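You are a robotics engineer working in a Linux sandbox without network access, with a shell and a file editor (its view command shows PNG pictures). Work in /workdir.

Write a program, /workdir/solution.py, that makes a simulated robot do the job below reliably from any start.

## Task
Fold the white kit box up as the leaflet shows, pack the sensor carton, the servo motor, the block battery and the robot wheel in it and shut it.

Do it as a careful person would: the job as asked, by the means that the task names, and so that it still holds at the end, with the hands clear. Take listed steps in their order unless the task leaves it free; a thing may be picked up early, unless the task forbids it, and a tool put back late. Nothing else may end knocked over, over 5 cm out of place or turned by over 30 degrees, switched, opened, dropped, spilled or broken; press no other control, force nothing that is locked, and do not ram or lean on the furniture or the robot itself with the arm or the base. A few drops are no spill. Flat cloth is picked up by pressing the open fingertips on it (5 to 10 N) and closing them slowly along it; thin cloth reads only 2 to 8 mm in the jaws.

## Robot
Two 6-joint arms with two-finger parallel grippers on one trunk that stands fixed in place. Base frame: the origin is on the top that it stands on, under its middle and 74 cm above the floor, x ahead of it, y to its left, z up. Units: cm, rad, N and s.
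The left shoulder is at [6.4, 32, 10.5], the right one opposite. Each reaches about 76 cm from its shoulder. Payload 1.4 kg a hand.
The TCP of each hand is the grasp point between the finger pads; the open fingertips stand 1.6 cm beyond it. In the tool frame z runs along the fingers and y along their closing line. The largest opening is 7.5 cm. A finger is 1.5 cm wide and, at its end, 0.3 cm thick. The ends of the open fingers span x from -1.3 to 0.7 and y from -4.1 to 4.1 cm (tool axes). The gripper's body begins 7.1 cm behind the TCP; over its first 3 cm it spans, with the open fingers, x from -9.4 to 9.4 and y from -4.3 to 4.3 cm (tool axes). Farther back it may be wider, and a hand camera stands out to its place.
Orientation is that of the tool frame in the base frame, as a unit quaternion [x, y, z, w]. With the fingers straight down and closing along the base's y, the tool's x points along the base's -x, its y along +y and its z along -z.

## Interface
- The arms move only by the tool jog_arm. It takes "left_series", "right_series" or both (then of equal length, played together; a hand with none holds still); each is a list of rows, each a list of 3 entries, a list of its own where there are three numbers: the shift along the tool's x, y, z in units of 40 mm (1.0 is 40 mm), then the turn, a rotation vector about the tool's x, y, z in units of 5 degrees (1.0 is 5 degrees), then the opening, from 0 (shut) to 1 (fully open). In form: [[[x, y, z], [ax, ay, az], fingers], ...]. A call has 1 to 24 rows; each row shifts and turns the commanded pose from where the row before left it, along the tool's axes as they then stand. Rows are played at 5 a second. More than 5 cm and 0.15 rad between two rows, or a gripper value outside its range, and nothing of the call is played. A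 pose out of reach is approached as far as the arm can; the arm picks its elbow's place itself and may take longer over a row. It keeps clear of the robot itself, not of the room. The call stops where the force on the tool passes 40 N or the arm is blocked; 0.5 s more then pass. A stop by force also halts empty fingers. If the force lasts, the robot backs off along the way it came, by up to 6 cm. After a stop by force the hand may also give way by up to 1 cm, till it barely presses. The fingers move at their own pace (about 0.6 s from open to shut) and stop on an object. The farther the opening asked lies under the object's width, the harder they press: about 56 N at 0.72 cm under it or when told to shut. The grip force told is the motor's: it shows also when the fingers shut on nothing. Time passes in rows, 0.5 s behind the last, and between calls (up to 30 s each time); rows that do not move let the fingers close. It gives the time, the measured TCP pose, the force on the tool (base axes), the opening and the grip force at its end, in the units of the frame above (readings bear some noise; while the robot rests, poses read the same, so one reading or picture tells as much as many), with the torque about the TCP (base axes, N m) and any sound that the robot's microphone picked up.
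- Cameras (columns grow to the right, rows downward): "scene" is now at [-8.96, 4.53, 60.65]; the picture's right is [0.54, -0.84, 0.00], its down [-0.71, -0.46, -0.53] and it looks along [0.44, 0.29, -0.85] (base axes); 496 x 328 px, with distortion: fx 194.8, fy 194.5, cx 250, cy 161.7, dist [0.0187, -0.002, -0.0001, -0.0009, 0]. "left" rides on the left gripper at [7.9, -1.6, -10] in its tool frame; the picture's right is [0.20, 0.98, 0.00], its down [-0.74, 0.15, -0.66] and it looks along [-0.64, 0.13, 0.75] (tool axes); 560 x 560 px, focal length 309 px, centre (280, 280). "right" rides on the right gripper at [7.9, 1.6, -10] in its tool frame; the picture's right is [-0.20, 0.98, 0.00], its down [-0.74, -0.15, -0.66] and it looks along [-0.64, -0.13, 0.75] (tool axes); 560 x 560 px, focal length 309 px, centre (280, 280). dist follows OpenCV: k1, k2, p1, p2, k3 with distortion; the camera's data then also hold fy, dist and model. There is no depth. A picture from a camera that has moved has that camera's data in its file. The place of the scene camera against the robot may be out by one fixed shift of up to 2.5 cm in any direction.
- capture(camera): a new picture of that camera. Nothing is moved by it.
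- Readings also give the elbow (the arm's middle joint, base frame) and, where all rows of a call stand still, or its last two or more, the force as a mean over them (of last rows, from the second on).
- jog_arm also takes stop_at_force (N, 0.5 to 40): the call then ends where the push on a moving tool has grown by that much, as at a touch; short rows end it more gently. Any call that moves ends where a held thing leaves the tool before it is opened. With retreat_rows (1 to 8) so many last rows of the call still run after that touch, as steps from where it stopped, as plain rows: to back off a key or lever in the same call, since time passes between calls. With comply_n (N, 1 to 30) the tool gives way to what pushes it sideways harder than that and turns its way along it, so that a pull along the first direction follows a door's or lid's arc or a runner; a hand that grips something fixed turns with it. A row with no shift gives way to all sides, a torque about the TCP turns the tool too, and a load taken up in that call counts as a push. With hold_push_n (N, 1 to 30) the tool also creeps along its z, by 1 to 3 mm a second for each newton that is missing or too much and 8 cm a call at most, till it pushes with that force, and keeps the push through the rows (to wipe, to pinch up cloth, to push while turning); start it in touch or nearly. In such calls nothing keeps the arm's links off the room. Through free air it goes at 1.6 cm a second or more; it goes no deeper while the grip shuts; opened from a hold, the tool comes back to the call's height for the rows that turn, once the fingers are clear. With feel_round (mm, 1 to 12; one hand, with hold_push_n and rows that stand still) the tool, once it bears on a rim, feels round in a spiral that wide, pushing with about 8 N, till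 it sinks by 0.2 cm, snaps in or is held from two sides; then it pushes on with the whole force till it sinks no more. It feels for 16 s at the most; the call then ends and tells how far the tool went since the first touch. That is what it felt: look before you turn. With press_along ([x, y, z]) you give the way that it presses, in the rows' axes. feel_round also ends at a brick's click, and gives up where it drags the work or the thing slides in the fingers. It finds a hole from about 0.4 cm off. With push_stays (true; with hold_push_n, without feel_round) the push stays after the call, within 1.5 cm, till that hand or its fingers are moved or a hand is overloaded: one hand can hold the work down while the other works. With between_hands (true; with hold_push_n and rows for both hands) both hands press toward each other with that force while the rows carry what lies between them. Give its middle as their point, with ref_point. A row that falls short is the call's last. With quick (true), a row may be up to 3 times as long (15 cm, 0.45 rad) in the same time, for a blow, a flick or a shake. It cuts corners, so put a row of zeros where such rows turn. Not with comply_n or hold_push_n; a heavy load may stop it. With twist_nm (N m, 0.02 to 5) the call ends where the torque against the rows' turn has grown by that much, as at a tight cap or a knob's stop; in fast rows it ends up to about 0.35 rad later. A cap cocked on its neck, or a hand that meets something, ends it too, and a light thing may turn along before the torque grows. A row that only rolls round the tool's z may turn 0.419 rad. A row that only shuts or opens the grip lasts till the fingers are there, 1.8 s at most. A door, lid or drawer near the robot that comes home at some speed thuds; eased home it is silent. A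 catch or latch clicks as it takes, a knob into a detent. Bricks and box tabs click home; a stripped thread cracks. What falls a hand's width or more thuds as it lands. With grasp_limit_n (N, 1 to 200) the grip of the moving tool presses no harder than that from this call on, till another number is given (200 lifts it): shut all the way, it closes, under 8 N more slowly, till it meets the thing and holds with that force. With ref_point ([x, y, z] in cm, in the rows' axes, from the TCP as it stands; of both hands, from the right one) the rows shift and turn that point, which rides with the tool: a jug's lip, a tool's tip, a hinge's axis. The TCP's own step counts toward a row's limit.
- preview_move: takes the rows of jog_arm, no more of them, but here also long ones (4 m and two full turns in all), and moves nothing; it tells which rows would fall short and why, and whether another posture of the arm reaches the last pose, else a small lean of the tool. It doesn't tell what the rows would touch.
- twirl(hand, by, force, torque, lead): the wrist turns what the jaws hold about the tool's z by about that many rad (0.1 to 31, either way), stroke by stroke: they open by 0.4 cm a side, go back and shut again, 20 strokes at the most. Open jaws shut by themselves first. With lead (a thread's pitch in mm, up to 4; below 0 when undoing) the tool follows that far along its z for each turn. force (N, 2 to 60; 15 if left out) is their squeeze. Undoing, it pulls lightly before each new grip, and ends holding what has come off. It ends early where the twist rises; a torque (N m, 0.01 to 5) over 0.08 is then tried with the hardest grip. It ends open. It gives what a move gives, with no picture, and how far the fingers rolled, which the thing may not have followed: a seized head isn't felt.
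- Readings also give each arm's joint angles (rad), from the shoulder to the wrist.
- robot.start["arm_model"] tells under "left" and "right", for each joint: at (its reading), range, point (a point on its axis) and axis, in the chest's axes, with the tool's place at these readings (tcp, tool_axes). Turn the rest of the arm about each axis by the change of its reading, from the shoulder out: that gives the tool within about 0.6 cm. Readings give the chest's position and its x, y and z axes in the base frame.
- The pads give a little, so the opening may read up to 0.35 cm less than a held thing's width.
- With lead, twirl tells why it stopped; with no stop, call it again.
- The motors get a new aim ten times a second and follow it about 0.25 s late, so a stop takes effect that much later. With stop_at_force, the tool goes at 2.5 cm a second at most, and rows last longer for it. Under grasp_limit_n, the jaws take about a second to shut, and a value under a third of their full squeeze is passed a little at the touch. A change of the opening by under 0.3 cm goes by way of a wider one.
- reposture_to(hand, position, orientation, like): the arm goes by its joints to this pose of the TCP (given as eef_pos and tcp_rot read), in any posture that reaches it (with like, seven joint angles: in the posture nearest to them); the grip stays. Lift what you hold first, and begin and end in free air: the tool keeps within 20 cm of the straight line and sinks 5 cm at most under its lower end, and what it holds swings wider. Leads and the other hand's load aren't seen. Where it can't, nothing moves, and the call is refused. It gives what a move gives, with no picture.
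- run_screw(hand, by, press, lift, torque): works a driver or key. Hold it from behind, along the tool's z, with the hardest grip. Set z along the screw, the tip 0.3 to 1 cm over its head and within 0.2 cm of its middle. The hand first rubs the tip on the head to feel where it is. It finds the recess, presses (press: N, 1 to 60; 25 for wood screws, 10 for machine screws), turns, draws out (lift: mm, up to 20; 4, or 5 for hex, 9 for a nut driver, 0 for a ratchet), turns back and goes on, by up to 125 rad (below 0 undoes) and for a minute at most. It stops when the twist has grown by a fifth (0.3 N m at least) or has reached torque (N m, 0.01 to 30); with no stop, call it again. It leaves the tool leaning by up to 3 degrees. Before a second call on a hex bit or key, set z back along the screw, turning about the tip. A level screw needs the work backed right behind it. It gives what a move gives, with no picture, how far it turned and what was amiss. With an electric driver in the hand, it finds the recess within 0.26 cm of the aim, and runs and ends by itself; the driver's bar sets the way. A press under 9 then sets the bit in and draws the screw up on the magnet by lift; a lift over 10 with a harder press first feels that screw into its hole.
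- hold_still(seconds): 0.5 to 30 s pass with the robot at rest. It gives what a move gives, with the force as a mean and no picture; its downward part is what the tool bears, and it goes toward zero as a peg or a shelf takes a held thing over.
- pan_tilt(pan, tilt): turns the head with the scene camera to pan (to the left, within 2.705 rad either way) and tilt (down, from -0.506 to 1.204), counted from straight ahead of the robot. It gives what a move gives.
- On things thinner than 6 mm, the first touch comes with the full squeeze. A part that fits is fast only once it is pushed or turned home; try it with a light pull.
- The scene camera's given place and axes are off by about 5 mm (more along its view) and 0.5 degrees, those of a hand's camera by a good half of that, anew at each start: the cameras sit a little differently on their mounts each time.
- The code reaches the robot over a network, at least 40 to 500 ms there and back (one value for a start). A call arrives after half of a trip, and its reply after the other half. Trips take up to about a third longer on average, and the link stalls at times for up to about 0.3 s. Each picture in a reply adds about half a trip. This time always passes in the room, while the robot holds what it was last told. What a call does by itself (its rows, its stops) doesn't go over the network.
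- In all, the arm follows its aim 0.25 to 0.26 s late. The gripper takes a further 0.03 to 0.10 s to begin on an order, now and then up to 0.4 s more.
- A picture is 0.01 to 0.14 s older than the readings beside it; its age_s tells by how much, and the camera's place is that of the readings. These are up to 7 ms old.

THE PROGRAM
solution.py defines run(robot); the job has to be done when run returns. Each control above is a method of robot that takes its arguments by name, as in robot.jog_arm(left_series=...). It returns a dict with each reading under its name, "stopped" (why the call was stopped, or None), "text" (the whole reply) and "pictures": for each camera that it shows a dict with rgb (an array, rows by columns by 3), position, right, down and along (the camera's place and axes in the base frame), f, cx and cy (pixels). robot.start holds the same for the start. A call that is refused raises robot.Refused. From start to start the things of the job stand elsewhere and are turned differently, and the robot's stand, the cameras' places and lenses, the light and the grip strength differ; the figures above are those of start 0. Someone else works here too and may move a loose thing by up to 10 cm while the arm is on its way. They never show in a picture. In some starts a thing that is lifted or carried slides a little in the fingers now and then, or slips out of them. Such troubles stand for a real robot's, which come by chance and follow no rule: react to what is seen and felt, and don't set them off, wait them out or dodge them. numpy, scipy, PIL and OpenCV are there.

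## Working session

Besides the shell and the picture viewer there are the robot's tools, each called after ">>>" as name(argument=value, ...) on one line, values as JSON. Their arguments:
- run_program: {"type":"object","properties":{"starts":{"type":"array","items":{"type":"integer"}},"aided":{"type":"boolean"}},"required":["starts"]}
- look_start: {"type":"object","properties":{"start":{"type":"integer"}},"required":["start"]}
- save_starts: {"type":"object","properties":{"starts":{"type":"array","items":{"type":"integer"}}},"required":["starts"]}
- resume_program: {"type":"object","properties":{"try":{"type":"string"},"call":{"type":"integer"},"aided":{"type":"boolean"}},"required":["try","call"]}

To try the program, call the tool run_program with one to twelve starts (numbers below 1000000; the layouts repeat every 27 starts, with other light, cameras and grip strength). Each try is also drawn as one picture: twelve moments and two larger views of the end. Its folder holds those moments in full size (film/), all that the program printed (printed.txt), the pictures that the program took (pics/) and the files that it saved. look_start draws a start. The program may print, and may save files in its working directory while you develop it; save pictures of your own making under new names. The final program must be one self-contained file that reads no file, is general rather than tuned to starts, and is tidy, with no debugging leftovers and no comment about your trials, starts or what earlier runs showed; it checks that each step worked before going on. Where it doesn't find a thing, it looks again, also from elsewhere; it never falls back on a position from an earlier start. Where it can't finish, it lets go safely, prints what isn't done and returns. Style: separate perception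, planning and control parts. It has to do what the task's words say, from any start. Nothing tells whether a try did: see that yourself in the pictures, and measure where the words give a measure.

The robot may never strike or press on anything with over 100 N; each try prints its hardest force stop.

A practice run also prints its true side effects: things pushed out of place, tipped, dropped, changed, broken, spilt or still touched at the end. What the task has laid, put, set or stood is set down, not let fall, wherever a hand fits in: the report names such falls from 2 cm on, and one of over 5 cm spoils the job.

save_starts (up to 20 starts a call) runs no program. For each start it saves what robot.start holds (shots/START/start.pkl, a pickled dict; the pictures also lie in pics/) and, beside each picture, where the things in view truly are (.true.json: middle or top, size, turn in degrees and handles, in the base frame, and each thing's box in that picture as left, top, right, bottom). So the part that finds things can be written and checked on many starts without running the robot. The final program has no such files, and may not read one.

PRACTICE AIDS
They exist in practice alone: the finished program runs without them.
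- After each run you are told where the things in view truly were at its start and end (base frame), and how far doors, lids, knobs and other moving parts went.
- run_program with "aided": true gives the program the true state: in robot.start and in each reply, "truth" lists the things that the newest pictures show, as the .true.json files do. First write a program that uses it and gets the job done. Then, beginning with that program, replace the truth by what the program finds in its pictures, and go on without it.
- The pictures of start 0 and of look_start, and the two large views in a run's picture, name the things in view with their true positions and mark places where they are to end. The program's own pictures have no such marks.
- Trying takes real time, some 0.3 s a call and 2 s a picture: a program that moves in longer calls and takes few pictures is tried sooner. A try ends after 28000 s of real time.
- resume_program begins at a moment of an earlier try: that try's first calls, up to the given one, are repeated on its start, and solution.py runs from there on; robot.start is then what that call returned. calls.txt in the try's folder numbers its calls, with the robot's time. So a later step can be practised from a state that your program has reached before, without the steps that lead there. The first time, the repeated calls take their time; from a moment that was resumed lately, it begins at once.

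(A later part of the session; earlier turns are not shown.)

View /workdir/runs/020_start6/film.png

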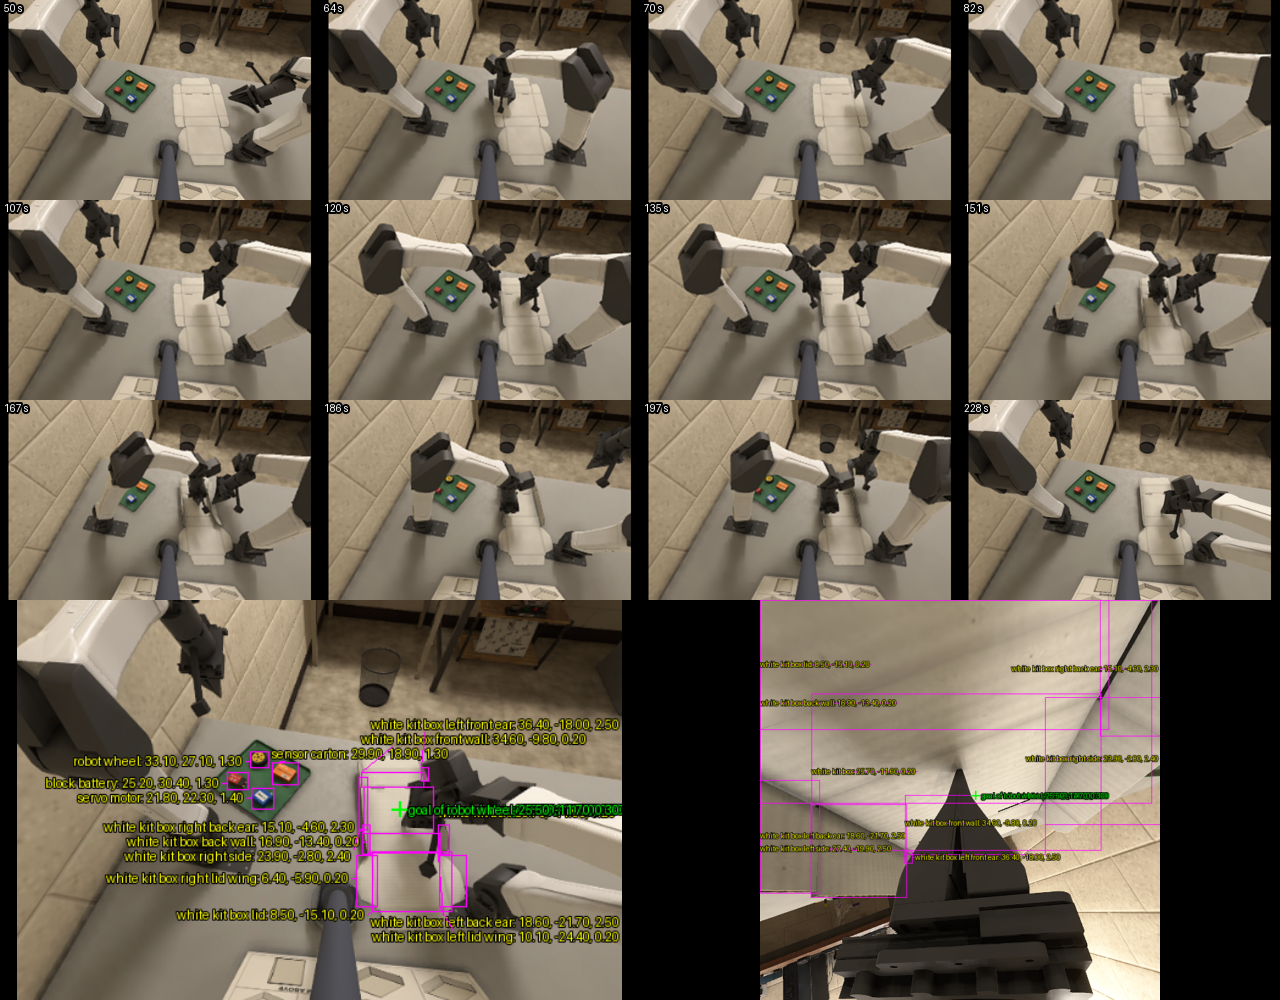

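```bash
cd /workdir; head -14 runs/020_start6/printed.txt; python3 -c "
import pickle,numpy as np
L=pickle.load(open('runs/020_start6/log.pkl','rb'))
for i,(n,k,o) in enumerate(L[6:22]):
    T={t['name'].replace('white kit box ',''):t for t in o.get('truth',[])}
    print(i+6,n,o['time'],{k:T[k].get('now') for k in ('left side','left front ear','front wall') if k in T}, o['right_ft_force'])
print(T['left side'])
"; cat runs/019_start6/printed.txt | cut -c1-170 | tail -22
```

```text
ready   t192 [2.8 r 1 [0. 0.]] hold [0. 5.] lean 15 S+=69 S-=84 box [25.7, -11.7, 0.2] 102.0 t0
step    t192 [ 10.7 -12.5   2.8] F[-0.  1.  0.] w7.50 S-=85 fe-=5
step    t193 [ 10.8 -11.    3. ] F[-0.  1.  1.] w7.49 S-=96 fe-=14
step    t194 [ 10.7 -10.7   3.1] F[-1.  3. -0.] w7.47 S-=98
step    t196 [ 10.6 -10.4   3.2] F[-3.  4.  0.] w7.46 FW=-2 S-=102
step    t196 [ 10.4 -10.3   3.3] F[-5.  5.  1.] w7.46 S-=105 box [25.7, -11.7, 0.2] 102.0 t1
step    t198 [ 10.1 -10.3   3.4] F[-7.  5.  1.] w7.46 
step    t199 [  9.1 -10.2   3.5] F[-7.  4.  0.] w6.70  box [25.7, -11.7, 0.2] 101.0 t1
step    t200 [  7.6 -10.1   3.4] F[-6.  3. -0.] w5.45 S-=103 box [25.6, -11.7, 0.2] 101.0 t0
step    t201 [  3.1 -10.5   2.6] F[-1.  1.  2.] w4.34 FW=0 S-=98 fe-=-1
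shut    t204 [ 2.5 -8.5  2.7] F[-1.  1.  1.] w0.00 S-=91
  look r True (80, 125) fe-92~1(1)
left    t206 [ 9.  -9.2  7. ] F[0. 1. 2.] w7.51 S-=84 fe-=1 box [25.7, -11.7, 0.2] 101.0 t0
  ! right hand out of reach, approached as far as the arm can row 8 (row 8: the arm would meet the robot's body; short by 1.4 cm and 0.052 rad)
bent    t152 [-0.5 -5.6  2.5] F[ -0.   7. -11.] w0.01 S-=138 fe-=-6 be-=-6 box [25.7, -11.8, 0.1] 101.0 t0
held    t167 [-0.5 -5.4  2.4] F[ -1.   7. -10.] w0.01 S-=140 fe-=-13 be-=-12 box [25.6, -11.7, 0.1] 101.0 t0
left    t169 [ -0.5 -10.5   6.7] F[ 0. -2.  4.] w0.01 S-=84 fe-=-1 be-=-1 box [25.6, -11.7, 0.2] 101.0 t0
ready   t211 [2.6 l -30 [0. 0.]] hold [14.  0.] lean 30  box [25.6, -11.8, 0.2] 101.0 t0
bent    t216 [1.5 9.2 2.7] F[-0.  1.  1.] w0.00 S+=44 fe+=172
  look l True (81, 128) S+69~1(54) fe+85~1(89)
left    t218 [8.6 6.5 7.2] F[-0.  0.  2.] w0.00 S+=54 fe+=89 box [25.6, -11.7, 0.2] 101.0 t0
ready   t247 [2.7 r 0 [0. 0.]] hold [14.  6.] lean 15 
bent    t251 [ 2.4 -8.6  3.2] F[ 1. -0.  0.] w0.01 fe-=2 box [24.4, -9.9, 0.2] 94.0 t0
held    t266 [ 2.3 -8.7  3.2] F[ 1. -0.  0.] w0.01 
  look r False (25, 144) fe-88~12(0)
left    t268 [ 8.1 -6.1  6.6] F[1. 0. 6.] w0.01  box [24.5, -10.0, 0.2] 94.0 t0
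  look l False (12, 178) 
ready   t299 [2.6 l 30 [0. 0.]] hold [ 0. -5.] lean 15 S+=38 be+=-3
bent    t304 [-3.6 10.9  2.6] F[ 0. -0. -0.] w0.00 S+=54 be+=-2
  look l False (12, 226) be+88~12(-2)
left    t306 [-8.4  8.3  6.6] F[-1.  0.  4.] w0.00 
  look r True (235, 254) fe--5~3(0)
ready   t335 [2.4 r 60 [0. 0.]] hold [ 9. -6.] lean 15 
bent    t339 [-3.5 -8.6  3.7] F[ 1. -0. -4.] w0.01 S-=101 fe-=-1 be-=1
  look r True (242, 278) be-90~1(1)
left    t341 [-7.6 -6.7  6.9] F[-2.  2.  8.] w0.01 S-=84Traceback (most recent call last):
  File "<string>", line 6, in <module>
    print(i+6,n,o['time'],{k:T[k].get('now') for k in ('left side','left front ear','front wall') if k in T}, o['right_ft_force'])
                ~^^^^^^^^
KeyError: 'time'
```

```bash
cd /workdir; cat > /tmp/a.py <<'E'
exec(open('tools/src.py').read())
L=pickle.load(open('runs/020_start6/log.pkl','rb'))
o=L[-1][2]; print(o['text'][:900])
for h in HANDS:
    q=inverse(h,np.array(o[h+'_eef_pos']),Rotation.from_quat(o[h+'_tcp_rot']).as_matrix())[0]; print(h,q)
c,r=arm_balls('right',q,0.)
print(np.c_[c,r][-22:].round(1))
E
python3 /tmp/a.py
```

```text
time: 227.8
left_eef_pos: [35.42, 33.08, 21.18]
left_tcp_rot: [-0.047, 0.974, 0.013, 0.223]
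left_ft_force: [0.3, -0.9, 0.0]
left_wrist_torque: [-0.01, -0.06, -0.02]
left_gripper_width: 0.01
left_gripper_force: 37.0
left_joint angles: [-0.103, -0.108, 0.0, 1.599, 1.203, 1.573, -0.005]
left_elbow: [5.1, 29.72, 36.49]
right_eef_pos: [21.56, -13.56, 1.65]
right_tcp_rot: [-0.092, 0.965, 0.132, 0.207]
right_ft_force: [1.3, -0.3, 12.4]
right_wrist_torque: [0.01, 0.1, 0.05]
right_gripper_width: 0.01
right_gripper_force: 41.4
right_joint angles: [0.74, -0.421, 0.0, 2.635, 0.429, 1.609, 0.541]
right_elbow: [-0.44, -36.18, 34.48]
right hand out of reach, approached as far as the arm can: row 8 (row 8: the arm would meet the robot's body; short by 1.4 cm and 0.052 rad)
right joints allow a turn about the tool's z of: [1.571, 0.0]
chest position: [0.0, -0.0, 10.5]
chest axes: [[1.0, 0.0, 0.0001], [0.
left [-0.1  -0.11  1.6   1.2   1.57 -0.01]
right [ 0.74 -0.42  2.64  0.43  1.61  0.54]
[[ 23.  -18.1  10.3   2. ]
 [ 21.7 -12.8  11.5   2. ]
 [ 20.1 -18.5   8.9   2. ]
 [ 18.8 -13.2  10.2   2. ]
 [ 21.2 -16.4  13.7   3.8]
 [ 19.3 -17.9  18.1   3.8]
 [ 16.6 -17.1  12.    2. ]
 [ 13.1 -16.8  10.6   1.8]
 [  9.7 -16.2   7.9   2.4]
 [ 23.9 -13.6  21.6   3.8]
 [ 18.  -19.1  21.4   4.4]
 [ 16.7 -20.3  24.7   4.4]
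 [ 13.3 -23.4  26.6   3.8]
 [  9.8 -26.5  28.6   3.8]
 [  6.4 -29.6  30.6   3.8]
 [  3.  -32.8  32.6   3.8]
 [ -0.4 -35.9  34.6   3.8]
 [  1.1 -34.4  29.8   3.8]
 [  2.7 -33.   25.    3.8]
 [  4.3 -31.5  20.2   3.8]
 [  5.9 -30.1  15.3   3.8]
 [  7.5 -28.7  10.5   3.8]]
```

View /workdir/runs/020_start6/film/11_228s.png

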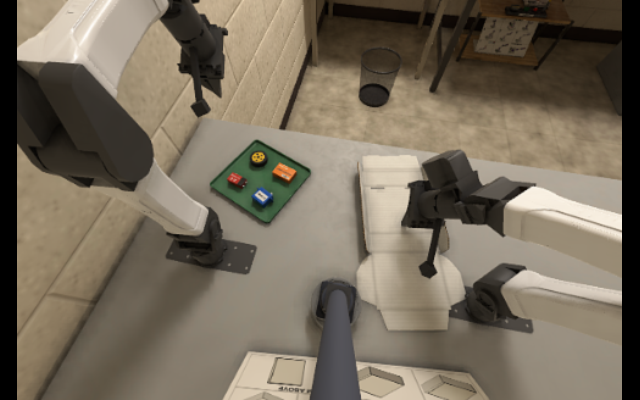

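```bash
cd /workdir; cat exp/probe.py tools/keep.py; ls runs
```

```text
def main(d):
    rng=np.random.default_rng(0); A=d.arms; out=[]
    def row(a,b,g): return [((b[0]-a[0])@a[1]/4).tolist(),(to_rotvec(a[1].T@b[1])/np.radians(5)).tolist(),g]
    def pose(): return hanging(level(rng.uniform(0,360)),level(rng.uniform(0,360))*rng.uniform(0,40))
    for h in HANDS: d.park(h)
    while len(out)<260:
        pl=np.array([rng.uniform(14,34),rng.uniform(-18,18),rng.uniform(1,6)]); Rl=pose(); Rr=pose(); way=level(rng.uniform(-170,-10)); z=rng.uniform(1,7)
        ql,m=inverse('left',pl,Rl)
        if m<.1: continue
        P=pl*[1,1,0]+z*Z+way*np.arange(30,0,-.5)[:,None]; qr,m=inverse('right',P,np.tile(Rr,(len(P),1,1))); w=7.5*(len(out)%2)
        bl=arm_balls('left',ql,w); br=arm_balls('right',qr,np.full(len(P),w)); g=Room.mutual_clearance(br,bl)
        if g[0]<9 or g.min()>-1: continue
        i=np.argmax(g<8.5); sl=slice(i,i+23)
        if m[sl].min()<.1 or len(P[sl])<23 or g[sl].min()>0 or d.room.fixed_clearance('right',br[0][sl],br[1],12).min()<2 or d.room.fixed_clearance('left',*bl,12)<2: continue
        poses=[forward('right',A.aim['right'])]+[(p,Rr) for p in P[sl]]
        t=d.robot.preview_move(right_series=[row(a,b,w/7.5) for a,b in zip(poses,poses[1:])],left_series=[row(forward('left',A.aim['left']),(pl,Rl),w/7.5)]+[[[0,0,0],[0,0,0],w/7.5]]*22)['text']
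        out.append((ql,qr[sl],w,g[sl],t))
    pickle.dump(out,open('probe.pkl','wb'))
    for k in (0,1): print(out[k][4][:300])
import pickle,re,glob
exec(open('/workdir/tools/src.py').read())
np.set_printoptions(precision=1,suppress=True,linewidth=160)
O=pickle.load(open('/workdir/runs/018_start6/probe.pkl','rb')); D=[]
for ql,qr,w,g,t in O:
    m=re.search(r'right hand would fall short: row (\d+).*?meet the other arm',t)
    if m and 'left hand would' not in t: k=int(m[1])-1; D.append((ql,qr,w,g,k))
    elif t.startswith('every'): D.append((ql,qr,w,g,23))
if __name__=='__main__':
    print(len(D),sum(d[4]==0 for d in D),sum(d[4]==23 for d in D))
    for w in (0,7.5):
        G=np.array([d[3][min(d[4],22)] for d in D if d[2]==w]); print(w,np.percentile(G,[0,5,25,50,75,90,95,100]))
    from collections import defaultdict; S=defaultdict(list)
    for ql,qr,w,g,k in D:
        if 0<k<23:
            a,b=arm_balls('left',ql,w),arm_balls('right',qr[k],w); M=np.linalg.norm(a[0][:,None]-b[0],axis=-1)-a[1][:,None]-b[1]; i,j=np.unravel_index(M.argmin(),M.shape)
            nm=lambda i:'fing' if i<20 else 'rail' if i<26 else 'motor' if i<29 else 'cam' if i<31 else 'arm'
            S[tuple(sorted((nm(i),nm(j))))].append(M.min())
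    for k,v in S.items(): print(k,len(v),np.percentile(v,[0,25,50,75,100]))
003_start11
004_start20
005_start20
006_start20
007_start20
008_start20
009_start20
010_start20
011_start20
012_start12
012_start20
012_start6
013_start12
013_start20
013_start6
014_start12
015_start6
016_start6
017_start6
018_start6
019_start6
020_start6
```

```bash
cd /workdir; cat > exp/probe2.py <<'E'
def main(d):
    rng=np.random.default_rng(0); A=d.arms; out=[]
    def row(a,b,g): return [((b[0]-a[0])@a[1]/4).tolist(),(to_rotvec(a[1].T@b[1])/np.radians(5)).tolist(),g]
    for h in HANDS: d.park(h)
    d.go_to('left',np.array([-1.2,-.1,1.6,1.2,1.57,0]),7.5)
    while len(out)<330:
        R=hanging(level(rng.uniform(0,360)),level(rng.uniform(0,360))*rng.uniform(0,45)); z=rng.uniform(1,9)
        a=np.array([rng.uniform(24,36),rng.uniform(-30,0),z]); goal=np.array([[6,-30,z],[0,0,z],[3,rng.uniform(-30,0),z]][len(out)%3])
        P=a+unit(goal-a)*np.arange(23)[:,None]*1.1; q,m=inverse('right',P,np.tile(R,(23,1,1))); w=7.5*(len(out)%2)
        n=np.argmax(np.r_[m,-1]<.05)
        if n<12: continue
        poses=[forward('right',A.aim['right'])]+[(p,R) for p in P[:n]]
        t=d.robot.preview_move(right_series=[row(a,b,w/7.5) for a,b in zip(poses,poses[1:])])['text']
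        out.append((q[:n],w,t))
    pickle.dump(out,open('probe.pkl','wb'))
    for k in (0,1): print(out[k][2][:300])
E
./mk.sh exp/probe2.py;  python3 tools/resume.py 015 cal
```

```text
try 015_start6 call 26
```

>>> resume_program(try="015_start6", call=26, aided=true)

```text
start 6: the program crashed; ended at 57 s after 2 calls; force stops 1, the hardest at 42 N; side effects: none; picture: runs/021_start6/film.png
truly, at the start (base frame, cm): white kit box middle [25.6, -11.7, 0.2], turned 101.0 degrees; sensor carton middle [29.9, 18.9, 1.3], turned -109.0 degrees; white kit box inside top [25.5, -11.7, 0.3], turned 101.0 degrees; servo motor middle [21.8, 22.3, 1.4], turned -118.0 degrees; block battery middle [25.2, 30.4, 1.3], turned -107.0 degrees; robot wheel middle [33.1, 27.1, 1.3], turned -113.0 degrees; white kit box left front ear middle [36.8, -20.2, 0.2], turned to -0.0 degrees (shut 90.0, open 0.0); kit tray middle [27.5, 24.6, 0.6], turned -113.0 degrees; white kit box left side middle [27.7, -22.0, 0.2], turned to -0.0 degrees (shut 90.0, open 0.0); white kit box front wall middle [34.5, -9.9, 0.2], turned to -0.0 degrees (shut 90.0, open 0.0); white kit box wall top middle [37.1, -9.4, 0.2], turned to -0.0 degrees (shut 90.0, open 0.0); white kit box inner wall middle [39.7, -8.9, 0.2], turned to 0.0 degrees (shut 90.0, open 0.0); white kit box left back ear middle [18.9, -23.8, 0.2], turned to 0.0 degrees (shut 90.0, open 0.0); white kit box back wall middle [16.8, -13.5, 0.2], turned to -0.0 degrees (shut 90.0, open 0.0); white kit box right front ear middle [32.6, 0.4, 0.2], turned to -0.0 degrees (shut 90.0, open 0.0); white kit box left lid wing middle [10.1, -24.5, 0.2], turned to 0.0 degrees (shut 90.0, open 0.0)
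truly, at the end (base frame, cm): white kit box middle [25.6, -11.7, 0.2], turned 101.0 degrees; sensor carton middle [29.9, 18.9, 1.3], turned -109.0 degrees; white kit box inside top [25.5, -11.7, 0.3], turned 101.0 degrees; servo motor middle [21.8, 22.3, 1.4], turned -118.0 degrees; block battery middle [25.2, 30.4, 1.3], turned -107.0 degrees; robot wheel middle [33.1, 27.1, 1.3], turned -113.0 degrees; white kit box left front ear middle [36.8, -20.2, 0.2], turned to -0.0 degrees (shut 90.0, open 0.0); white kit box left side middle [27.7, -22.0, 0.2], turned to -0.0 degrees (shut 90.0, open 0.0); kit tray middle [27.5, 24.6, 0.6], turned -113.0 degrees; white kit box left back ear middle [18.9, -23.8, 0.2], turned to 0.0 degrees (shut 90.0, open 0.0); white kit box front wall middle [34.5, -9.9, 0.2], turned to -0.0 degrees (shut 90.0, open 0.0); white kit box wall top middle [37.1, -9.4, 0.2], turned to -0.0 degrees (shut 90.0, open 0.0); white kit box inner wall middle [39.7, -8.9, 0.2], turned to 0.0 degrees (shut 90.0, open 0.0); white kit box left lid wing middle [10.1, -24.5, 0.2], turned to 0.0 degrees (shut 90.0, open 0.0); white kit box back wall middle [16.8, -13.5, 0.2], turned to -0.0 degrees (shut 90.0, open 0.0); white kit box lid middle [8.5, -15.2, 0.2], turned to -0.0 degrees (shut 90.0, open 0.0)
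truly, parts that move: white kit box left front ear turns from 90 (shut) to 0 (open) degrees: -0 at the start, -0 to -0 on the way, -0 at the end; white kit box left side turns from 90 (shut) to 0 (open) degrees: -0 at the start, -0 to -0 on the way, -0 at the end; white kit box front wall turns from 90 (shut) to 0 (open) degrees: -0 at the start, -0 to -0 on the way, -0 at the end; white kit box wall top turns from 90 (shut) to 0 (open) degrees: -0 at the start, -0 to -0 on the way, -0 at the end; white kit box inner wall turns from 90 (shut) to 0 (open) degrees: 0 at the start, 0 to 0 on the way, 0 at the end; white kit box left back ear turns from 90 (shut) to 0 (open) degrees: 0 at the start, 0 to 0 on the way, 0 at the end; white kit box back wall turns from 90 (shut) to 0 (open) degrees: -0 at the start, -0 to -0 on the way, -0 at the end; white kit box right front ear turns from 90 (shut) to 0 (open) degrees: -0 at the start, -0 to -0 on the way, -0 at the end
Traceback (most recent call last):
  File "solution.py", line 1274, in run
    try: main(Dev(rec))
         ~~~~^^^^^^^^^^
  File "solution.py", line 1291, in main
    d.go_to('left',np.array([-1.2,-.1,1.6,1.2,1.57,0]),7.5)
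    ~~~~~~~^^^^^^^^^^^^^^^^^^^^^^^^^^^^^^^^^^^^^^^^^^^^^^^^
  File "solution.py", line 1079, in go_to
    return self.arms.travel(hand, way, opening)
           ~~~~~~~~~~~~~~~~^^^^^^^^^^^^^^^^^^^^
  File "solution.py", line 959, in travel
    self.play({hand: [(q, opening) for q in waypoints[:-1] + [waypoints[-1] + self.lead[hand]]]})
    ~~~~~~~~~^^^^^^^^^^^^^^^^^^^^^^^^^^^^^^^^^^^^^^^^^^^^^^^^^^^^^^^^^^^^^^^^^^^^^^^^^^^^^^^^^^^^
  File "solution.py", line 1003, in play
    raise Blocked(trouble)
<run_path>.Blocked: stopped in row 6 (left hand): the force on the tool passed its limit at 42 N (the readings are from after the stop); the commanded pose is now the measured one
```

```bash
cd /workdir; python3 -c "
import pickle
L=pickle.load(open('runs/021_start6/log.pkl','rb'))
o=L[-1][2]; print(o['left_eef_pos'],o['left_tcp_rot'],o['left_ft_force'],o['left_joint angles'])
o=L[-2][2]; print(o['left_eef_pos'],o['left_tcp_rot'],o['left_ft_force'],o['left_joint angles'])
"; ls shots/0; python3 tools/mont.py view/a.png 5 0.62 $(for i in 0 1 2 3 4 5 6 7 8 9 10 11 12 13 14; do ls shots/$i/pics/*scene.png; done)
```

```text
[33.55, 40.38, 22.67] [-0.145, 0.947, -0.09, 0.273] [-0.2, -2.7, -1.9] [-0.541, -0.124, 0.0, 1.585, 1.215, 1.206, -0.15]
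[35.77, 33.38, 20.81] [-0.05, 0.974, 0.012, 0.222] [0.2, -0.6, -0.8] [-0.112, -0.098, 0.0, 1.602, 1.187, 1.569, -0.01]
pics
start.pkl
```

View /workdir/view/a.png

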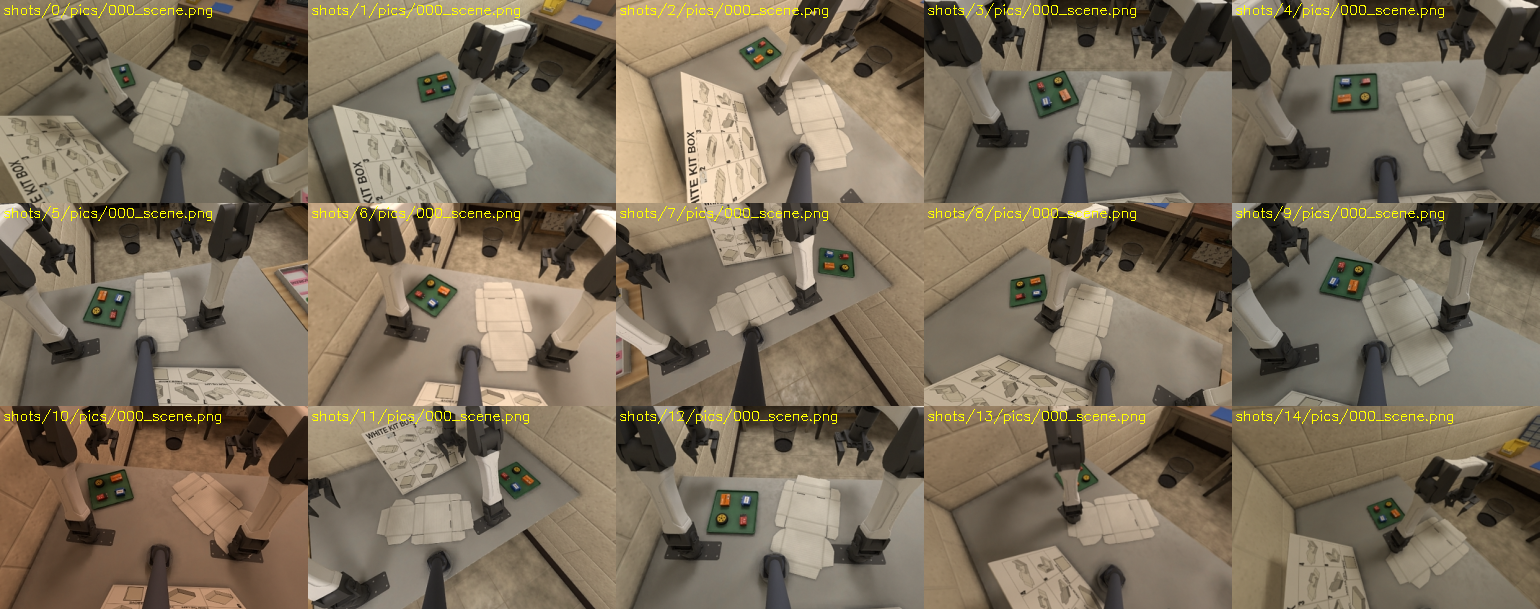

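```bash
cd /workdir; sed -i "/d.go_to('left'/d" exp/probe2.py; sed -i 's/330/260/' exp/probe2.py; ./mk.sh exp/probe2.py;  python3 tools/resume.py 015 cal
```

```text
try 015_start6 call 26
```

>>> resume_program(try="015_start6", call=26, aided=true)

```text
start 6: the program ran to its end; ended at 75 s after 261 calls; force stops 0; side effects: none; picture: runs/022_start6/film.png
truly, at the start (base frame, cm): white kit box middle [25.6, -11.7, 0.2], turned 101.0 degrees; sensor carton middle [29.9, 18.9, 1.3], turned -109.0 degrees; white kit box inside top [25.5, -11.7, 0.3], turned 101.0 degrees; servo motor middle [21.8, 22.3, 1.4], turned -118.0 degrees; block battery middle [25.2, 30.4, 1.3], turned -107.0 degrees; robot wheel middle [33.1, 27.1, 1.3], turned -113.0 degrees; white kit box left front ear middle [36.8, -20.2, 0.2], turned to -0.0 degrees (shut 90.0, open 0.0); kit tray middle [27.5, 24.6, 0.6], turned -113.0 degrees; white kit box left side middle [27.7, -22.0, 0.2], turned to -0.0 degrees (shut 90.0, open 0.0); white kit box front wall middle [34.5, -9.9, 0.2], turned to -0.0 degrees (shut 90.0, open 0.0); white kit box wall top middle [37.1, -9.4, 0.2], turned to -0.0 degrees (shut 90.0, open 0.0); white kit box inner wall middle [39.7, -8.9, 0.2], turned to 0.0 degrees (shut 90.0, open 0.0); white kit box left back ear middle [18.9, -23.8, 0.2], turned to 0.0 degrees (shut 90.0, open 0.0); white kit box back wall middle [16.8, -13.5, 0.2], turned to -0.0 degrees (shut 90.0, open 0.0); white kit box right front ear middle [32.6, 0.4, 0.2], turned to -0.0 degrees (shut 90.0, open 0.0); white kit box left lid wing middle [10.1, -24.5, 0.2], turned to 0.0 degrees (shut 90.0, open 0.0)
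truly, at the end (base frame, cm): white kit box middle [25.6, -11.7, 0.2], turned 101.0 degrees; sensor carton middle [29.9, 18.9, 1.3], turned -109.0 degrees; white kit box inside top [25.5, -11.7, 0.3], turned 101.0 degrees; servo motor middle [21.8, 22.3, 1.4], turned -118.0 degrees; block battery middle [25.2, 30.4, 1.3], turned -107.0 degrees; robot wheel middle [33.1, 27.1, 1.3], turned -113.0 degrees; kit tray middle [27.5, 24.6, 0.6], turned -113.0 degrees; white kit box left front ear middle [36.8, -20.2, 0.2], turned to -0.0 degrees (shut 90.0, open 0.0); white kit box left side middle [27.7, -22.0, 0.2], turned to -0.0 degrees (shut 90.0, open 0.0); white kit box left back ear middle [18.9, -23.8, 0.2], turned to 0.0 degrees (shut 90.0, open 0.0); white kit box front wall middle [34.5, -9.9, 0.2], turned to -0.0 degrees (shut 90.0, open 0.0); white kit box wall top middle [37.1, -9.4, 0.2], turned to -0.0 degrees (shut 90.0, open 0.0); white kit box inner wall middle [39.7, -8.9, 0.2], turned to 0.0 degrees (shut 90.0, open 0.0); white kit box left lid wing middle [10.1, -24.5, 0.2], turned to 0.0 degrees (shut 90.0, open 0.0); white kit box back wall middle [16.8, -13.5, 0.2], turned to -0.0 degrees (shut 90.0, open 0.0); white kit box lid middle [8.5, -15.2, 0.2], turned to -0.0 degrees (shut 90.0, open 0.0)
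truly, parts that move: white kit box left front ear turns from 90 (shut) to 0 (open) degrees: -0 at the start, -0 to -0 on the way, -0 at the end; white kit box left side turns from 90 (shut) to 0 (open) degrees: -0 at the start, -0 to -0 on the way, -0 at the end; white kit box front wall turns from 90 (shut) to 0 (open) degrees: -0 at the start, -0 to -0 on the way, -0 at the end; white kit box wall top turns from 90 (shut) to 0 (open) degrees: -0 at the start, -0 to -0 on the way, -0 at the end; white kit box inner wall turns from 90 (shut) to 0 (open) degrees: 0 at the start, 0 to 0 on the way, 0 at the end; white kit box left back ear turns from 90 (shut) to 0 (open) degrees: 0 at the start, 0 to 0 on the way, 0 at the end; white kit box back wall turns from 90 (shut) to 0 (open) degrees: -0 at the start, -0 to -0 on the way, -0 at the end; white kit box right front ear turns from 90 (shut) to 0 (open) degrees: -0 at the start, -0 to -0 on the way, -0 at the end
right hand would fall short: row 17, 18, 19, 20, 21, 22, 23 (row 17: the arm would meet the robot's body; short by 0.6 cm and 0.0 rad; no clear posture reaches the last pose from here; it does with the tool turned by [-0.349, -0.314, -0.244] rad about the base axes)
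right hand would fall short: row 15, 16, 17, 18, 19, 20, 21, 22, 23 (row 15: the arm would meet the robot's body; short by 0.4 cm and 0.0 rad; no clear posture reaches the last pose from here)
```

```bash
cd /workdir; cat > /tmp/a.py <<'E'
exec(open('tools/src.py').read())
import re,collections
O=pickle.load(open('runs/022_start6/probe.pkl','rb'))
print(collections.Counter(re.sub(r'[\d.]+','#',t)[:150] for q,w,t in O).most_common(5))
free=[];hit=[]
for q,w,t in O:
    m=re.search(r'row (\d+)[^\n]*?body',t); k=int(m[1])-1 if m else len(q)
    if 'would fall' in t and not m: continue
    free+=[(a,w) for a in q[:k]]
    if 0<k<len(q): hit.append((q[k],w))
print(len(free),len(hit)); pickle.dump((free,hit),open('/tmp/fh.pkl','wb'))
def feats(q,w):
    c,r=arm_balls('right',q,w); own=len(r)-11
    d=np.linalg.norm(c[:own,:2]-[6,-30],axis=1)-r[:own]; m=np.linalg.norm(c[:,:2],axis=1)-r
    u=np.linalg.norm(c[:own,None]-c[None,-5:],axis=-1)-r[:own,None]; i,j=np.unravel_index(u.argmin(),u.shape)
    return d.min(),d.argmin(),m.min(),m.argmin(),u.min(),i,j,q[2],Room(None).fixed_clearance('right',c,r,12)
F=np.array([feats(*a) for a in hit]); print(F[np.argsort(-F[:,-1])][:40].round(1))
print(np.percentile(F[:,-1],[0,10,50,90,100]))
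E
python3 /tmp/a.py
```

```text
[('every row is in reach', 80), ("right hand would fall short: row #, #, #, #, #, #, # (row #: the arm would meet the robot's body; short by # cm and # rad; no clear posture reaches th", 24), ("right hand would fall short: row #, #, #, #, # (row #: the arm would meet the robot's body; short by # cm and # rad; no clear posture reaches the last", 20), ("right hand would fall short: row #, #, #, # (row #: the arm would meet the robot's body; short by # cm and # rad; no clear posture reaches the last po", 19), ("right hand would fall short: row #, #, #, #, #, #, #, # (row #: the arm would meet the robot's body; short by # cm and # rad; no clear posture reaches", 17)]
4504 179
[[11.5 24.  10.2 30.   9.6 24.   4.   2.4  4.1]
 [16.6 30.   7.6  0.  15.1 30.   3.   2.3  3.9]
 [ 9.7 32.  13.3 30.   8.8 24.   4.   2.7  3.3]
 [10.  25.  13.  13.   8.5 25.   4.   2.4  3. ]
 [ 8.1 30.  17.4 25.   8.4 24.   4.   2.4  2.9]
 [ 8.9 25.  14.5 33.   7.9  2.   4.   2.3  2.4]
 [ 8.3 30.  16.8 18.   7.7 30.   4.   2.7  2.2]
 [ 9.  30.   7.3 31.   7.7 30.   4.   2.7  2.2]
 [10.3  1.  14.5 30.   9.5 24.   4.   2.4  2.2]
 [ 7.3 30.  13.7 21.   6.8 30.   3.   2.4  2.1]
 [ 7.9  1.  23.4 30.   7.4 24.   4.   2.4  1.9]
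 [ 7.1 24.  16.6 30.   7.1 24.   4.   2.4  1.6]
 [ 7.4 24.  23.1 30.   6.9 22.   4.   2.5  1.4]
 [ 7.2 32.  11.4 30.   6.8 20.   4.   2.5  1.3]
 [ 6.4 25.  16.2 31.   6.8 25.   4.   2.4  1.3]
 [ 5.2 30.  19.8 21.   5.9 30.   3.   2.5  1.3]
 [ 8.3 25.  22.6 21.   6.8 25.   4.   2.5  1.3]
 [ 8.4 24.  28.1 43.   6.7 24.   4.   2.5  1.2]
 [ 8.6 20.  26.9  1.   6.7 20.   4.   2.5  1.2]
 [ 8.5 18.  11.7 13.   6.6 18.   4.   2.4  1.1]
 [ 8.  24.  20.7 30.   6.6 24.   4.   2.5  1.1]
 [ 6.5 24.  18.5 30.   6.6 24.   4.   2.5  1.1]
 [ 8.5 19.  12.7 30.   6.5 19.   4.   2.4  1. ]
 [ 8.4 19.  10.9 31.   6.5 19.   4.   2.4  1. ]
 [ 5.6 32.  17.2 31.   6.5 14.   4.   2.7  1. ]
 [ 7.1 22.  14.6 30.   6.4 22.   4.   2.5  0.9]
 [ 7.6 24.  23.1 30.   6.3 24.   4.   2.5  0.8]
 [19.1 30.   4.5 35.  11.9 30.   1.   1.8  0.8]
 [ 8.2 25.  21.  12.   6.2 25.   4.   2.5  0.7]
 [ 7.5 24.  14.2 30.   6.2 24.   4.   2.5  0.7]
 [ 7.5 18.  16.5 12.   6.2 18.   4.   2.6  0.7]
 [ 7.9 22.  21.  30.   6.2 22.   4.   2.5  0.7]
 [ 7.7 25.  20.1 33.   6.1 25.   4.   2.5  0.6]
 [ 7.9 18.   9.1 31.   6.1 18.   4.   2.5  0.6]
 [ 8.  24.  17.  30.   6.1 24.   4.   2.5  0.6]
 [ 7.1 32.  21.6 30.   6.1 22.   4.   2.6  0.6]
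 [ 7.7 18.  18.  32.   6.  18.   4.   2.5  0.5]
 [ 7.3 24.  18.2 30.   6.  24.   4.   2.5  0.5]
 [ 4.6 32.  13.7 30.   6.  24.   4.   2.5  0.5]
 [ 7.3 24.  21.8 30.   6.1 24.   4.   2.7  0.4]]
[-5.79 -3.38 -1.35  1.16  4.07]
```

```bash
cd /workdir; cat > /tmp/a.py <<'E'
exec(open('tools/src.py').read())
free,hit=pickle.load(open('/tmp/fh.pkl','rb'))
Q=np.array([a for a,w in free]); H=np.array([a for a,w in hit])
print('free elbow',np.percentile(Q[:,2],[90,99,100]),'hit',np.sort(H[:,2])[-25:])
def f(q,w,e,ms):
    c,r=arm_balls('right',q,w); own=len(r)-11
    u=(np.linalg.norm(c[:own,None]-c[None,-4:],axis=-1)-r[:own,None]-[4,4.5,5.5,e]).min()
    return min(u,(np.linalg.norm(c[:,:2],axis=1)-r).min()-ms,(2.64-q[2])*10)
for e,ms in ((5.5,3.7),(7,3.7),(8,4.5),(9,4.5),(9,5.5)):
    a=np.array([f(*x,e,ms) for x in hit]); b=np.array([f(*x,e,ms) for x in free[::3]]); print(e,ms,(a>.3).sum(),(b<.3).mean())
for x in hit:
    if f(*x,8,4.5)>.3: p,R=forward('right',x[0]); print(x[0],p,R[:,0],R[:,2],x[1])
E
python3 /tmp/a.py
```

```text
free elbow [2.56 2.84 2.96] hit [2.69 2.69 2.69 2.7  2.7  2.7  2.71 2.71 2.71 2.71 2.72 2.73 2.73 2.73 2.74 2.75 2.8  2.8  2.81 2.82 2.82 2.83 2.83 2.86 2.89]
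5.5 3.7 35 0.1604527296937417
7 3.7 9 0.19307589880159787
8 4.5 5 0.23435419440745672
9 4.5 3 0.27430093209054596
9 5.5 3 0.28761651131824234
[ 0.99 -0.19  2.44  1.07  1.35  1.02] [  7.22 -14.74   3.67] [-0.96  0.05  0.28] [-0.29 -0.03 -0.96] 0.0
[0.74 0.11 2.35 1.2  1.45 0.68] [ 10.37 -19.52   2.74] [-0.89  0.04  0.45] [-0.45 -0.24 -0.86] 0.0
[ 1.18 -0.35  2.42  1.18  1.43 -1.19] [ 12.67 -18.42   4.83] [ 0.71 -0.7  -0.09] [-0.16 -0.04 -0.99] 0.0
[ 0.79 -0.48  2.41  1.19  1.27  0.53] [  9.15 -16.82   8.16] [-0.95 -0.28  0.13] [-0.19  0.22 -0.96] 0.0
[ 1.1  -0.01  2.33  0.66  1.07  0.62] [ 7.74 -4.19  3.67] [-0.84 -0.52  0.14] [-0.36  0.35 -0.86] 0.0
```

```bash
cd /workdir; cat > /tmp/a.py <<'E'
exec(open('tools/src.py').read())
free,hit=pickle.load(open('/tmp/fh.pkl','rb'))
Q=np.array([a for a,w in free]); W=np.array([w for a,w in free]); H=np.array([a for a,w in hit]+[[0.74,-0.421,2.635,0.429,1.609,0.541]]); WH=np.array([w for a,w in hit]+[0])
cf,r=arm_balls('right',Q,W); ch,_=arm_balls('right',H,WH)
# for each hit: which ball lies where no free ball of that index came near
from scipy.spatial import cKDTree
def seg(c,a,b):
    a,b=np.array(a,float),np.array(b,float); t=np.clip((c-a)@(b-a)/((b-a)@(b-a)),0,1); return np.linalg.norm(c-a-t[...,None]*(b-a),axis=-1)
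for nm,a,b in (('bar',(0,0,10.5),(6,-30,10.5)),('bar6',(6,0,10.5),(6,-30,10.5)),('base',(6,-30,0),(6,-30,12)),('mast',(0,0,0),(0,0,60))):
    for g,ix in (('fing',slice(0,20)),('rail',slice(20,26)),('motor',slice(26,29)),('cam',slice(29,31)),('wrist',slice(31,34))):
        print(nm,g,np.percentile((seg(cf[:,ix],a,b)-r[ix]).min(1),[0,.2,1]).round(1),(seg(ch[-1,ix],a,b)-r[ix]).min().round(1),end=' | ')
    print()
for g,ix in (('fing',slice(0,20)),('rail',slice(20,26)),('motor',slice(26,29)),('cam',slice(29,31)),('wrist',slice(31,34))):
    D=lambda c:(np.linalg.norm(c[:,ix,None]-c[:,None,-5:],axis=-1)-r[ix,None]).min(1)
    print(g,np.percentile(D(cf),0,axis=0).round(1),D(ch)[-1].round(1))
E
python3 /tmp/a.py; python3 -c "
import pickle
L=pickle.load(open('runs/020_start6/log.pkl','rb')); print(len(L[-1][1]['right_series']))"
```

```text
bar fing [-0.7 -0.   1.6] 15.4 | bar rail [-1.7 -0.6  1.9] 13.9 | bar motor [-3.5 -0.9  3.1] 11.0 | bar cam [-1.7 -0.9  0.1] 4.5 | bar wrist [0.7 2.2 5.1] 13.3 | 
bar6 fing [-1.3 -0.9 -0.4] 12.6 | bar6 rail [-1.8 -1.3 -0.6] 10.9 | bar6 motor [-3.5 -2.   0.4] 8.7 | bar6 cam [-1.9 -1.2 -0.5] 2.2 | bar6 wrist [0.1 1.3 3.1] 11.8 | 
base fing [3.9 6.1 7.4] 18.2 | base rail [5.7 6.9 8.4] 16.2 | base motor [5.  5.9 8. ] 14.7 | base cam [4.3 5.  5.9] 11.9 | base wrist [5.5 6.4 8.1] 14.3 | 
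mast fing [-0.2  1.8  3.6] 22.6 | mast rail [0.5 2.1 3.7] 21.0 | mast motor [-0.9  1.3  3.7] 21.9 | mast cam [-1.3  0.6  3.5] 16.5 | mast wrist [-2.1 -0.3  1.9] 21.8 | 
fing [18.3 13.5  9.   5.8  4.5] [33.5 28.8 24.3 20.2 16.6]
rail [18.1 13.6  9.7  7.1  4. ] [30.4 25.7 21.4 17.4 14.3]
motor [17.2 13.2  9.7  6.8  3.9] [23.4 19.6 16.6 14.5 12.8]
cam [11.4  7.2  3.7  2.7  3.6] [26.9 22.2 17.8 13.8 10.5]
wrist [16.1 11.8  8.1  6.   5.4] [17.2 14.5 12.9 12.9 13.5]
9
```

```bash
cd /workdir; cat > /tmp/a.py <<'E'
exec(open('tools/src.py').read())
import re
O=pickle.load(open('runs/022_start6/probe.pkl','rb')); n=0
for q,w,t in O:
    m=re.search(r'row (\d+)[^\n]*?body',t); k=int(m[1])-1 if m else len(q)
    if q[:k,2].max(initial=0)>2.66 and n<14: n+=1; i=q[:k,2].argmax(); print(q[i],k,len(q),t[:60] if not m else '')
L=pickle.load(open('runs/020_start6/log.pkl','rb')); o=L[-2][2]; p,R=np.array(o['right_eef_pos']),Rotation.from_quat(o['right_tcp_rot']).as_matrix()
for a,b,g in L[-1][1]['right_series']:
    p=p+R@a*4; R=R@from_rotvec(np.radians(5)*np.array(b)); print(p,inverse('right',p,R)[0])
print(o['left_eef_pos'])
E
python3 /tmp/a.py
```

```text
[-0.09 -0.86  2.81  1.    0.85 -1.74] 16 21 
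[ 1.15 -0.77  2.82  0.77  2.28 -1.67] 5 22 
[ 0.32 -1.17  2.82  0.88  1.09  1.65] 20 23 
[ 0.77 -0.53  2.67  0.46  1.41 -0.08] 14 23 
[ 0.82 -0.63  2.77  0.45  1.    0.95] 23 23 every row is in reach
[ 0.98 -0.55  2.71  0.59  1.62  1.8 ] 22 22 every row is in reach
[ 0.39 -1.01  2.68  0.9   1.31 -0.78] 8 23 
[ 0.82 -0.8   2.87  0.46  1.68  1.56] 16 16 every row is in reach
[ 0.25 -0.81  2.72  0.91  1.5   1.  ] 19 23 
[-0.07 -0.88  2.83  0.74  1.    0.28] 13 21 
[ 1.19 -0.16  2.73  0.09  1.08  1.88] 22 23 
[ 0.66 -0.94  2.83  0.65  1.73 -1.32] 9 23 
[-0.46 -0.6   2.79  0.9   1.1   0.32] 14 23 
[ 0.71 -1.11  2.85  0.66  1.78 -1.56] 8 23 
[ 21.54 -13.71   5.83] [ 0.73 -0.48  2.5   0.64  1.6   0.53]
[ 21.53 -13.73   4.58] [ 0.73 -0.47  2.54  0.58  1.6   0.53]
[ 21.52 -13.75   3.33] [ 0.73 -0.45  2.58  0.52  1.6   0.53]
[ 21.52 -13.76   2.08] [ 0.73 -0.43  2.62  0.46  1.6   0.53]
[ 21.52 -13.77   1.38] [ 0.73 -0.42  2.65  0.42  1.6   0.54]
[ 20.56 -14.9    0.41] [ 0.73 -0.41  2.66  0.46  1.61  0.53]
[ 19.57 -16.05  -0.46] [ 0.73 -0.4   2.68  0.49  1.62  0.52]
[ 18.56 -17.23  -1.23] [ 0.73 -0.39  2.69  0.53  1.63  0.52]
[ 17.52 -18.43  -1.91] [ 0.73 -0.38  2.71  0.56  1.64  0.51]
[35.43, 33.07, 21.17]
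```

```bash
cd /workdir; cat > exp/c1.py <<'E'
SIM=dict(box=(25.6,-11.7,101),angles={'right side':70,'left side':84})
def main(d):
    s=-1; name=('side',s); h='right'; opt=(X,28*s*Y)
    if d.sim: d.hold('left',Stop([0,5,CARD],hanging(Y,15*Y),0.,force=-14*Z))
    for end,wait in ((115,60),(115,120)):
        a,arc,leave=side_path(d.angles,s,*opt,end); d.fly(h,a[0]); d.glide(h,a); d.follow(h,arc); d.note('bent',h)
        for i in range(wait//30): d.arms.wait(30)
        d.note('held',h); d.follow(h,leave); d.note('left',h); d.arms.wait(10); d.note('later',h); d.look(h)
    ax=hanging(X)
    d.fly(h,Stop([0,-6,7],ax,0.)); d.glide(h,[Stop([0,-6,2.5],ax,0.)])
    for v in (9.2,10,10.8,11.4):
        d.glide(h,[Stop([0,-v,2.2],ax,0.)]); d.note('out',h); d.glide(h,[Stop([0,-6,2.5],ax,0.)]); d.note('back',h)
    d.arms.wait(20); d.note('later',h)
E
python3 mim/go.py exp/c1.py; ./mk.sh exp/c1.py; python3 tools/resume.py 019 sides
```

```text
--- {} None
  ! left hand out of reach True
try 019_start6 call 68Traceback (most recent call last):
  File "/tmp/mimsrc.py", line 959, in travel
    self.play({hand: [(q, opening) for q in waypoints[:-1] + [waypoints[-1] + self.lead[hand]]]})
    ~~~~~~~~~^^^^^^^^^^^^^^^^^^^^^^^^^^^^^^^^^^^^^^^^^^^^^^^^^^^^^^^^^^^^^^^^^^^^^^^^^^^^^^^^^^^^
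  File "/tmp/mimsrc.py", line 1003, in play
    raise Blocked(trouble)
Blocked: left hand out of reach
```

>>> resume_program(try="019_start6", call=68, aided=true)

```text
start 6: the program crashed; ended at 387 s after 19 calls; force stops 0; side effects: kit box is still touched; picture: runs/023_start6/film.png
truly, at the start (base frame, cm): white kit box middle [25.6, -11.7, 0.2], turned 101.0 degrees; sensor carton middle [29.9, 18.9, 1.3], turned -109.0 degrees; white kit box inside top [25.5, -11.7, 0.3], turned 101.0 degrees; servo motor middle [21.8, 22.3, 1.4], turned -118.0 degrees; block battery middle [25.2, 30.4, 1.3], turned -107.0 degrees; robot wheel middle [33.1, 27.1, 1.3], turned -113.0 degrees; white kit box left front ear middle [36.8, -20.2, 0.2], turned to -0.0 degrees (shut 90.0, open 0.0); kit tray middle [27.5, 24.6, 0.6], turned -113.0 degrees; white kit box left side middle [27.7, -22.0, 0.2], turned to -0.0 degrees (shut 90.0, open 0.0); white kit box front wall middle [34.5, -9.9, 0.2], turned to -0.0 degrees (shut 90.0, open 0.0); white kit box wall top middle [37.1, -9.4, 0.2], turned to -0.0 degrees (shut 90.0, open 0.0); white kit box inner wall middle [39.7, -8.9, 0.2], turned to 0.0 degrees (shut 90.0, open 0.0); white kit box left back ear middle [18.9, -23.8, 0.2], turned to 0.0 degrees (shut 90.0, open 0.0); white kit box back wall middle [16.8, -13.5, 0.2], turned to -0.0 degrees (shut 90.0, open 0.0); white kit box right front ear middle [32.6, 0.4, 0.2], turned to -0.0 degrees (shut 90.0, open 0.0); white kit box left lid wing middle [10.1, -24.5, 0.2], turned to 0.0 degrees (shut 90.0, open 0.0)
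truly, at the end (base frame, cm): white kit box middle [25.7, -11.7, 0.2], turned 101.0 degrees; sensor carton middle [29.9, 18.9, 1.3], turned -109.0 degrees; white kit box inside top [25.5, -11.7, 0.3], turned 101.0 degrees; servo motor middle [21.8, 22.3, 1.4], turned -118.0 degrees; white kit box left side middle [27.3, -19.9, 2.5], turned to 83.6 degrees (shut 90.0, open 0.0); white kit box right side middle [23.9, -2.8, 2.4], turned to 69.3 degrees (shut 90.0, open 0.0); white kit box back wall middle [16.8, -13.4, 0.2], turned to 0.1 degrees (shut 90.0, open 0.0); white kit box front wall middle [34.5, -9.9, 0.2], turned to 0.0 degrees (shut 90.0, open 0.0); white kit box left back ear middle [18.5, -21.7, 2.5], turned to -0.5 degrees (shut 90.0, open 0.0); white kit box left front ear middle [36.4, -18.1, 2.5], turned to -0.5 degrees (shut 90.0, open 0.0); white kit box right back ear middle [15.1, -4.6, 2.3], turned to -0.7 degrees (shut 90.0, open 0.0); white kit box wall top middle [37.2, -9.3, 0.2], turned to -0.0 degrees (shut 90.0, open 0.0); white kit box right front ear middle [32.9, -1.0, 2.3], turned to -0.7 degrees (shut 90.0, open 0.0); white kit box inner wall middle [39.8, -8.8, 0.2], turned to -0.0 degrees (shut 90.0, open 0.0); white kit box lid middle [8.5, -15.1, 0.2], turned to -0.1 degrees (shut 90.0, open 0.0); white kit box left lid wing middle [10.1, -24.4, 0.2], turned to -0.0 degrees (shut 90.0, open 0.0)
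truly, parts that move: white kit box left front ear turns from 90 (shut) to 0 (open) degrees: -0 at the start, -0.7 to -0 on the way, -0.5 at the end; white kit box left side turns from 90 (shut) to 0 (open) degrees: -0 at the start, -0 to 122.5 on the way, 83.6 at the end; white kit box front wall turns from 90 (shut) to 0 (open) degrees: -0 at the start, -0 to -0 on the way, 0 at the end; white kit box wall top turns from 90 (shut) to 0 (open) degrees: -0 at the start, -0 to -0 on the way, -0 at the end; white kit box inner wall turns from 90 (shut) to 0 (open) degrees: 0 at the start, 0 to 0 on the way, -0 at the end; white kit box left back ear turns from 90 (shut) to 0 (open) degrees: 0 at the start, -0.6 to 0 on the way, -0.5 at the end; white kit box back wall turns from 90 (shut) to 0 (open) degrees: -0 at the start, -0 to 0.1 on the way, 0.1 at the end; white kit box right front ear turns from 90 (shut) to 0 (open) degrees: -0 at the start, -0.9 to -0 on the way, -0.7 at the end
bent    t172 [-0.7 -6.1  3.5] F[-0.  4. -4.] w0.00 S+=69 S-=121 box [25.7, -11.7, 0.2] 102.0 t0
held    t234 [-0.7 -6.   3.5] F[-0.  3. -2.] w0.00  box [25.7, -11.7, 0.2] 101.0 t0
left    t236 [ -0.5 -10.5   6.9] F[ 0. -2.  3.] w0.00 S-=84
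later   t246 [ -0.5 -10.5   7. ] F[ 0. -2.  2.] w0.00 
bent    t250 [-0.7 -6.2  3.6] F[-0.  5. -5.] w0.00 S-=120
held    t373 [-0.8 -6.1  3.6] F[-0.  4. -3.] w0.00 S-=121 box [25.7, -11.6, 0.2] 101.0 t0
left    t375 [ -0.8 -10.5   6.9] F[ 0. -2.  3.] w0.00 S-=84
later   t385 [ -0.8 -10.5   6.9] F[ 0. -2.  2.] w0.00  box [25.7, -11.7, 0.2] 101.0 t0
  ! right hand out of reach, approached as far as the arm can row 4 (row 4: the arm would meet the other arm; short by 0.9 cm and 0.07 rad)
Traceback (most recent call last):
  File "solution.py", line 1274, in run
    try: main(Dev(rec))
         ~~~~^^^^^^^^^^
  File "solution.py", line 1296, in main
    d.fly(h,Stop([0,-6,7],ax,0.)); d.glide(h,[Stop([0,-6,2.5],ax,0.)])
    ~~~~~^^^^^^^^^^^^^^^^^^^^^^^^
  File "solution.py", line 1087, in fly
    self.go_to(hand, self.estimate.joints_for(hand, stop.tcp, stop.axes), stop.opening)
    ~~~~~~~~~~^^^^^^^^^^^^^^^^^^^^^^^^^^^^^^^^^^^^^^^^^^^^^^^^^^^^^^^^^^^^^^^^^^^^^^^^^
  File "solution.py", line 1079, in go_to
    return self.arms.travel(hand, way, opening)
           ~~~~~~~~~~~~~~~~^^^^^^^^^^^^^^^^^^^^
  File "solution.py", line 959, in travel
    self.play({hand: [(q, opening) for q in waypoints[:-1] + [waypoints[-1] + self.lead[hand]]]})
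    ~~~~~~~~~^^^^^^^^^^^^^^^^^^^^^^^^^^^^^^^^^^^^^^^^^^^^^^^^^^^^^^^^^^^^^^^^^^^^^^^^^^^^^^^^^^^^
  File "solution.py", line 1003, in play
    raise Blocked(trouble)
<run_path>.Blocked: right hand out of reach, approached as far as the arm can
```

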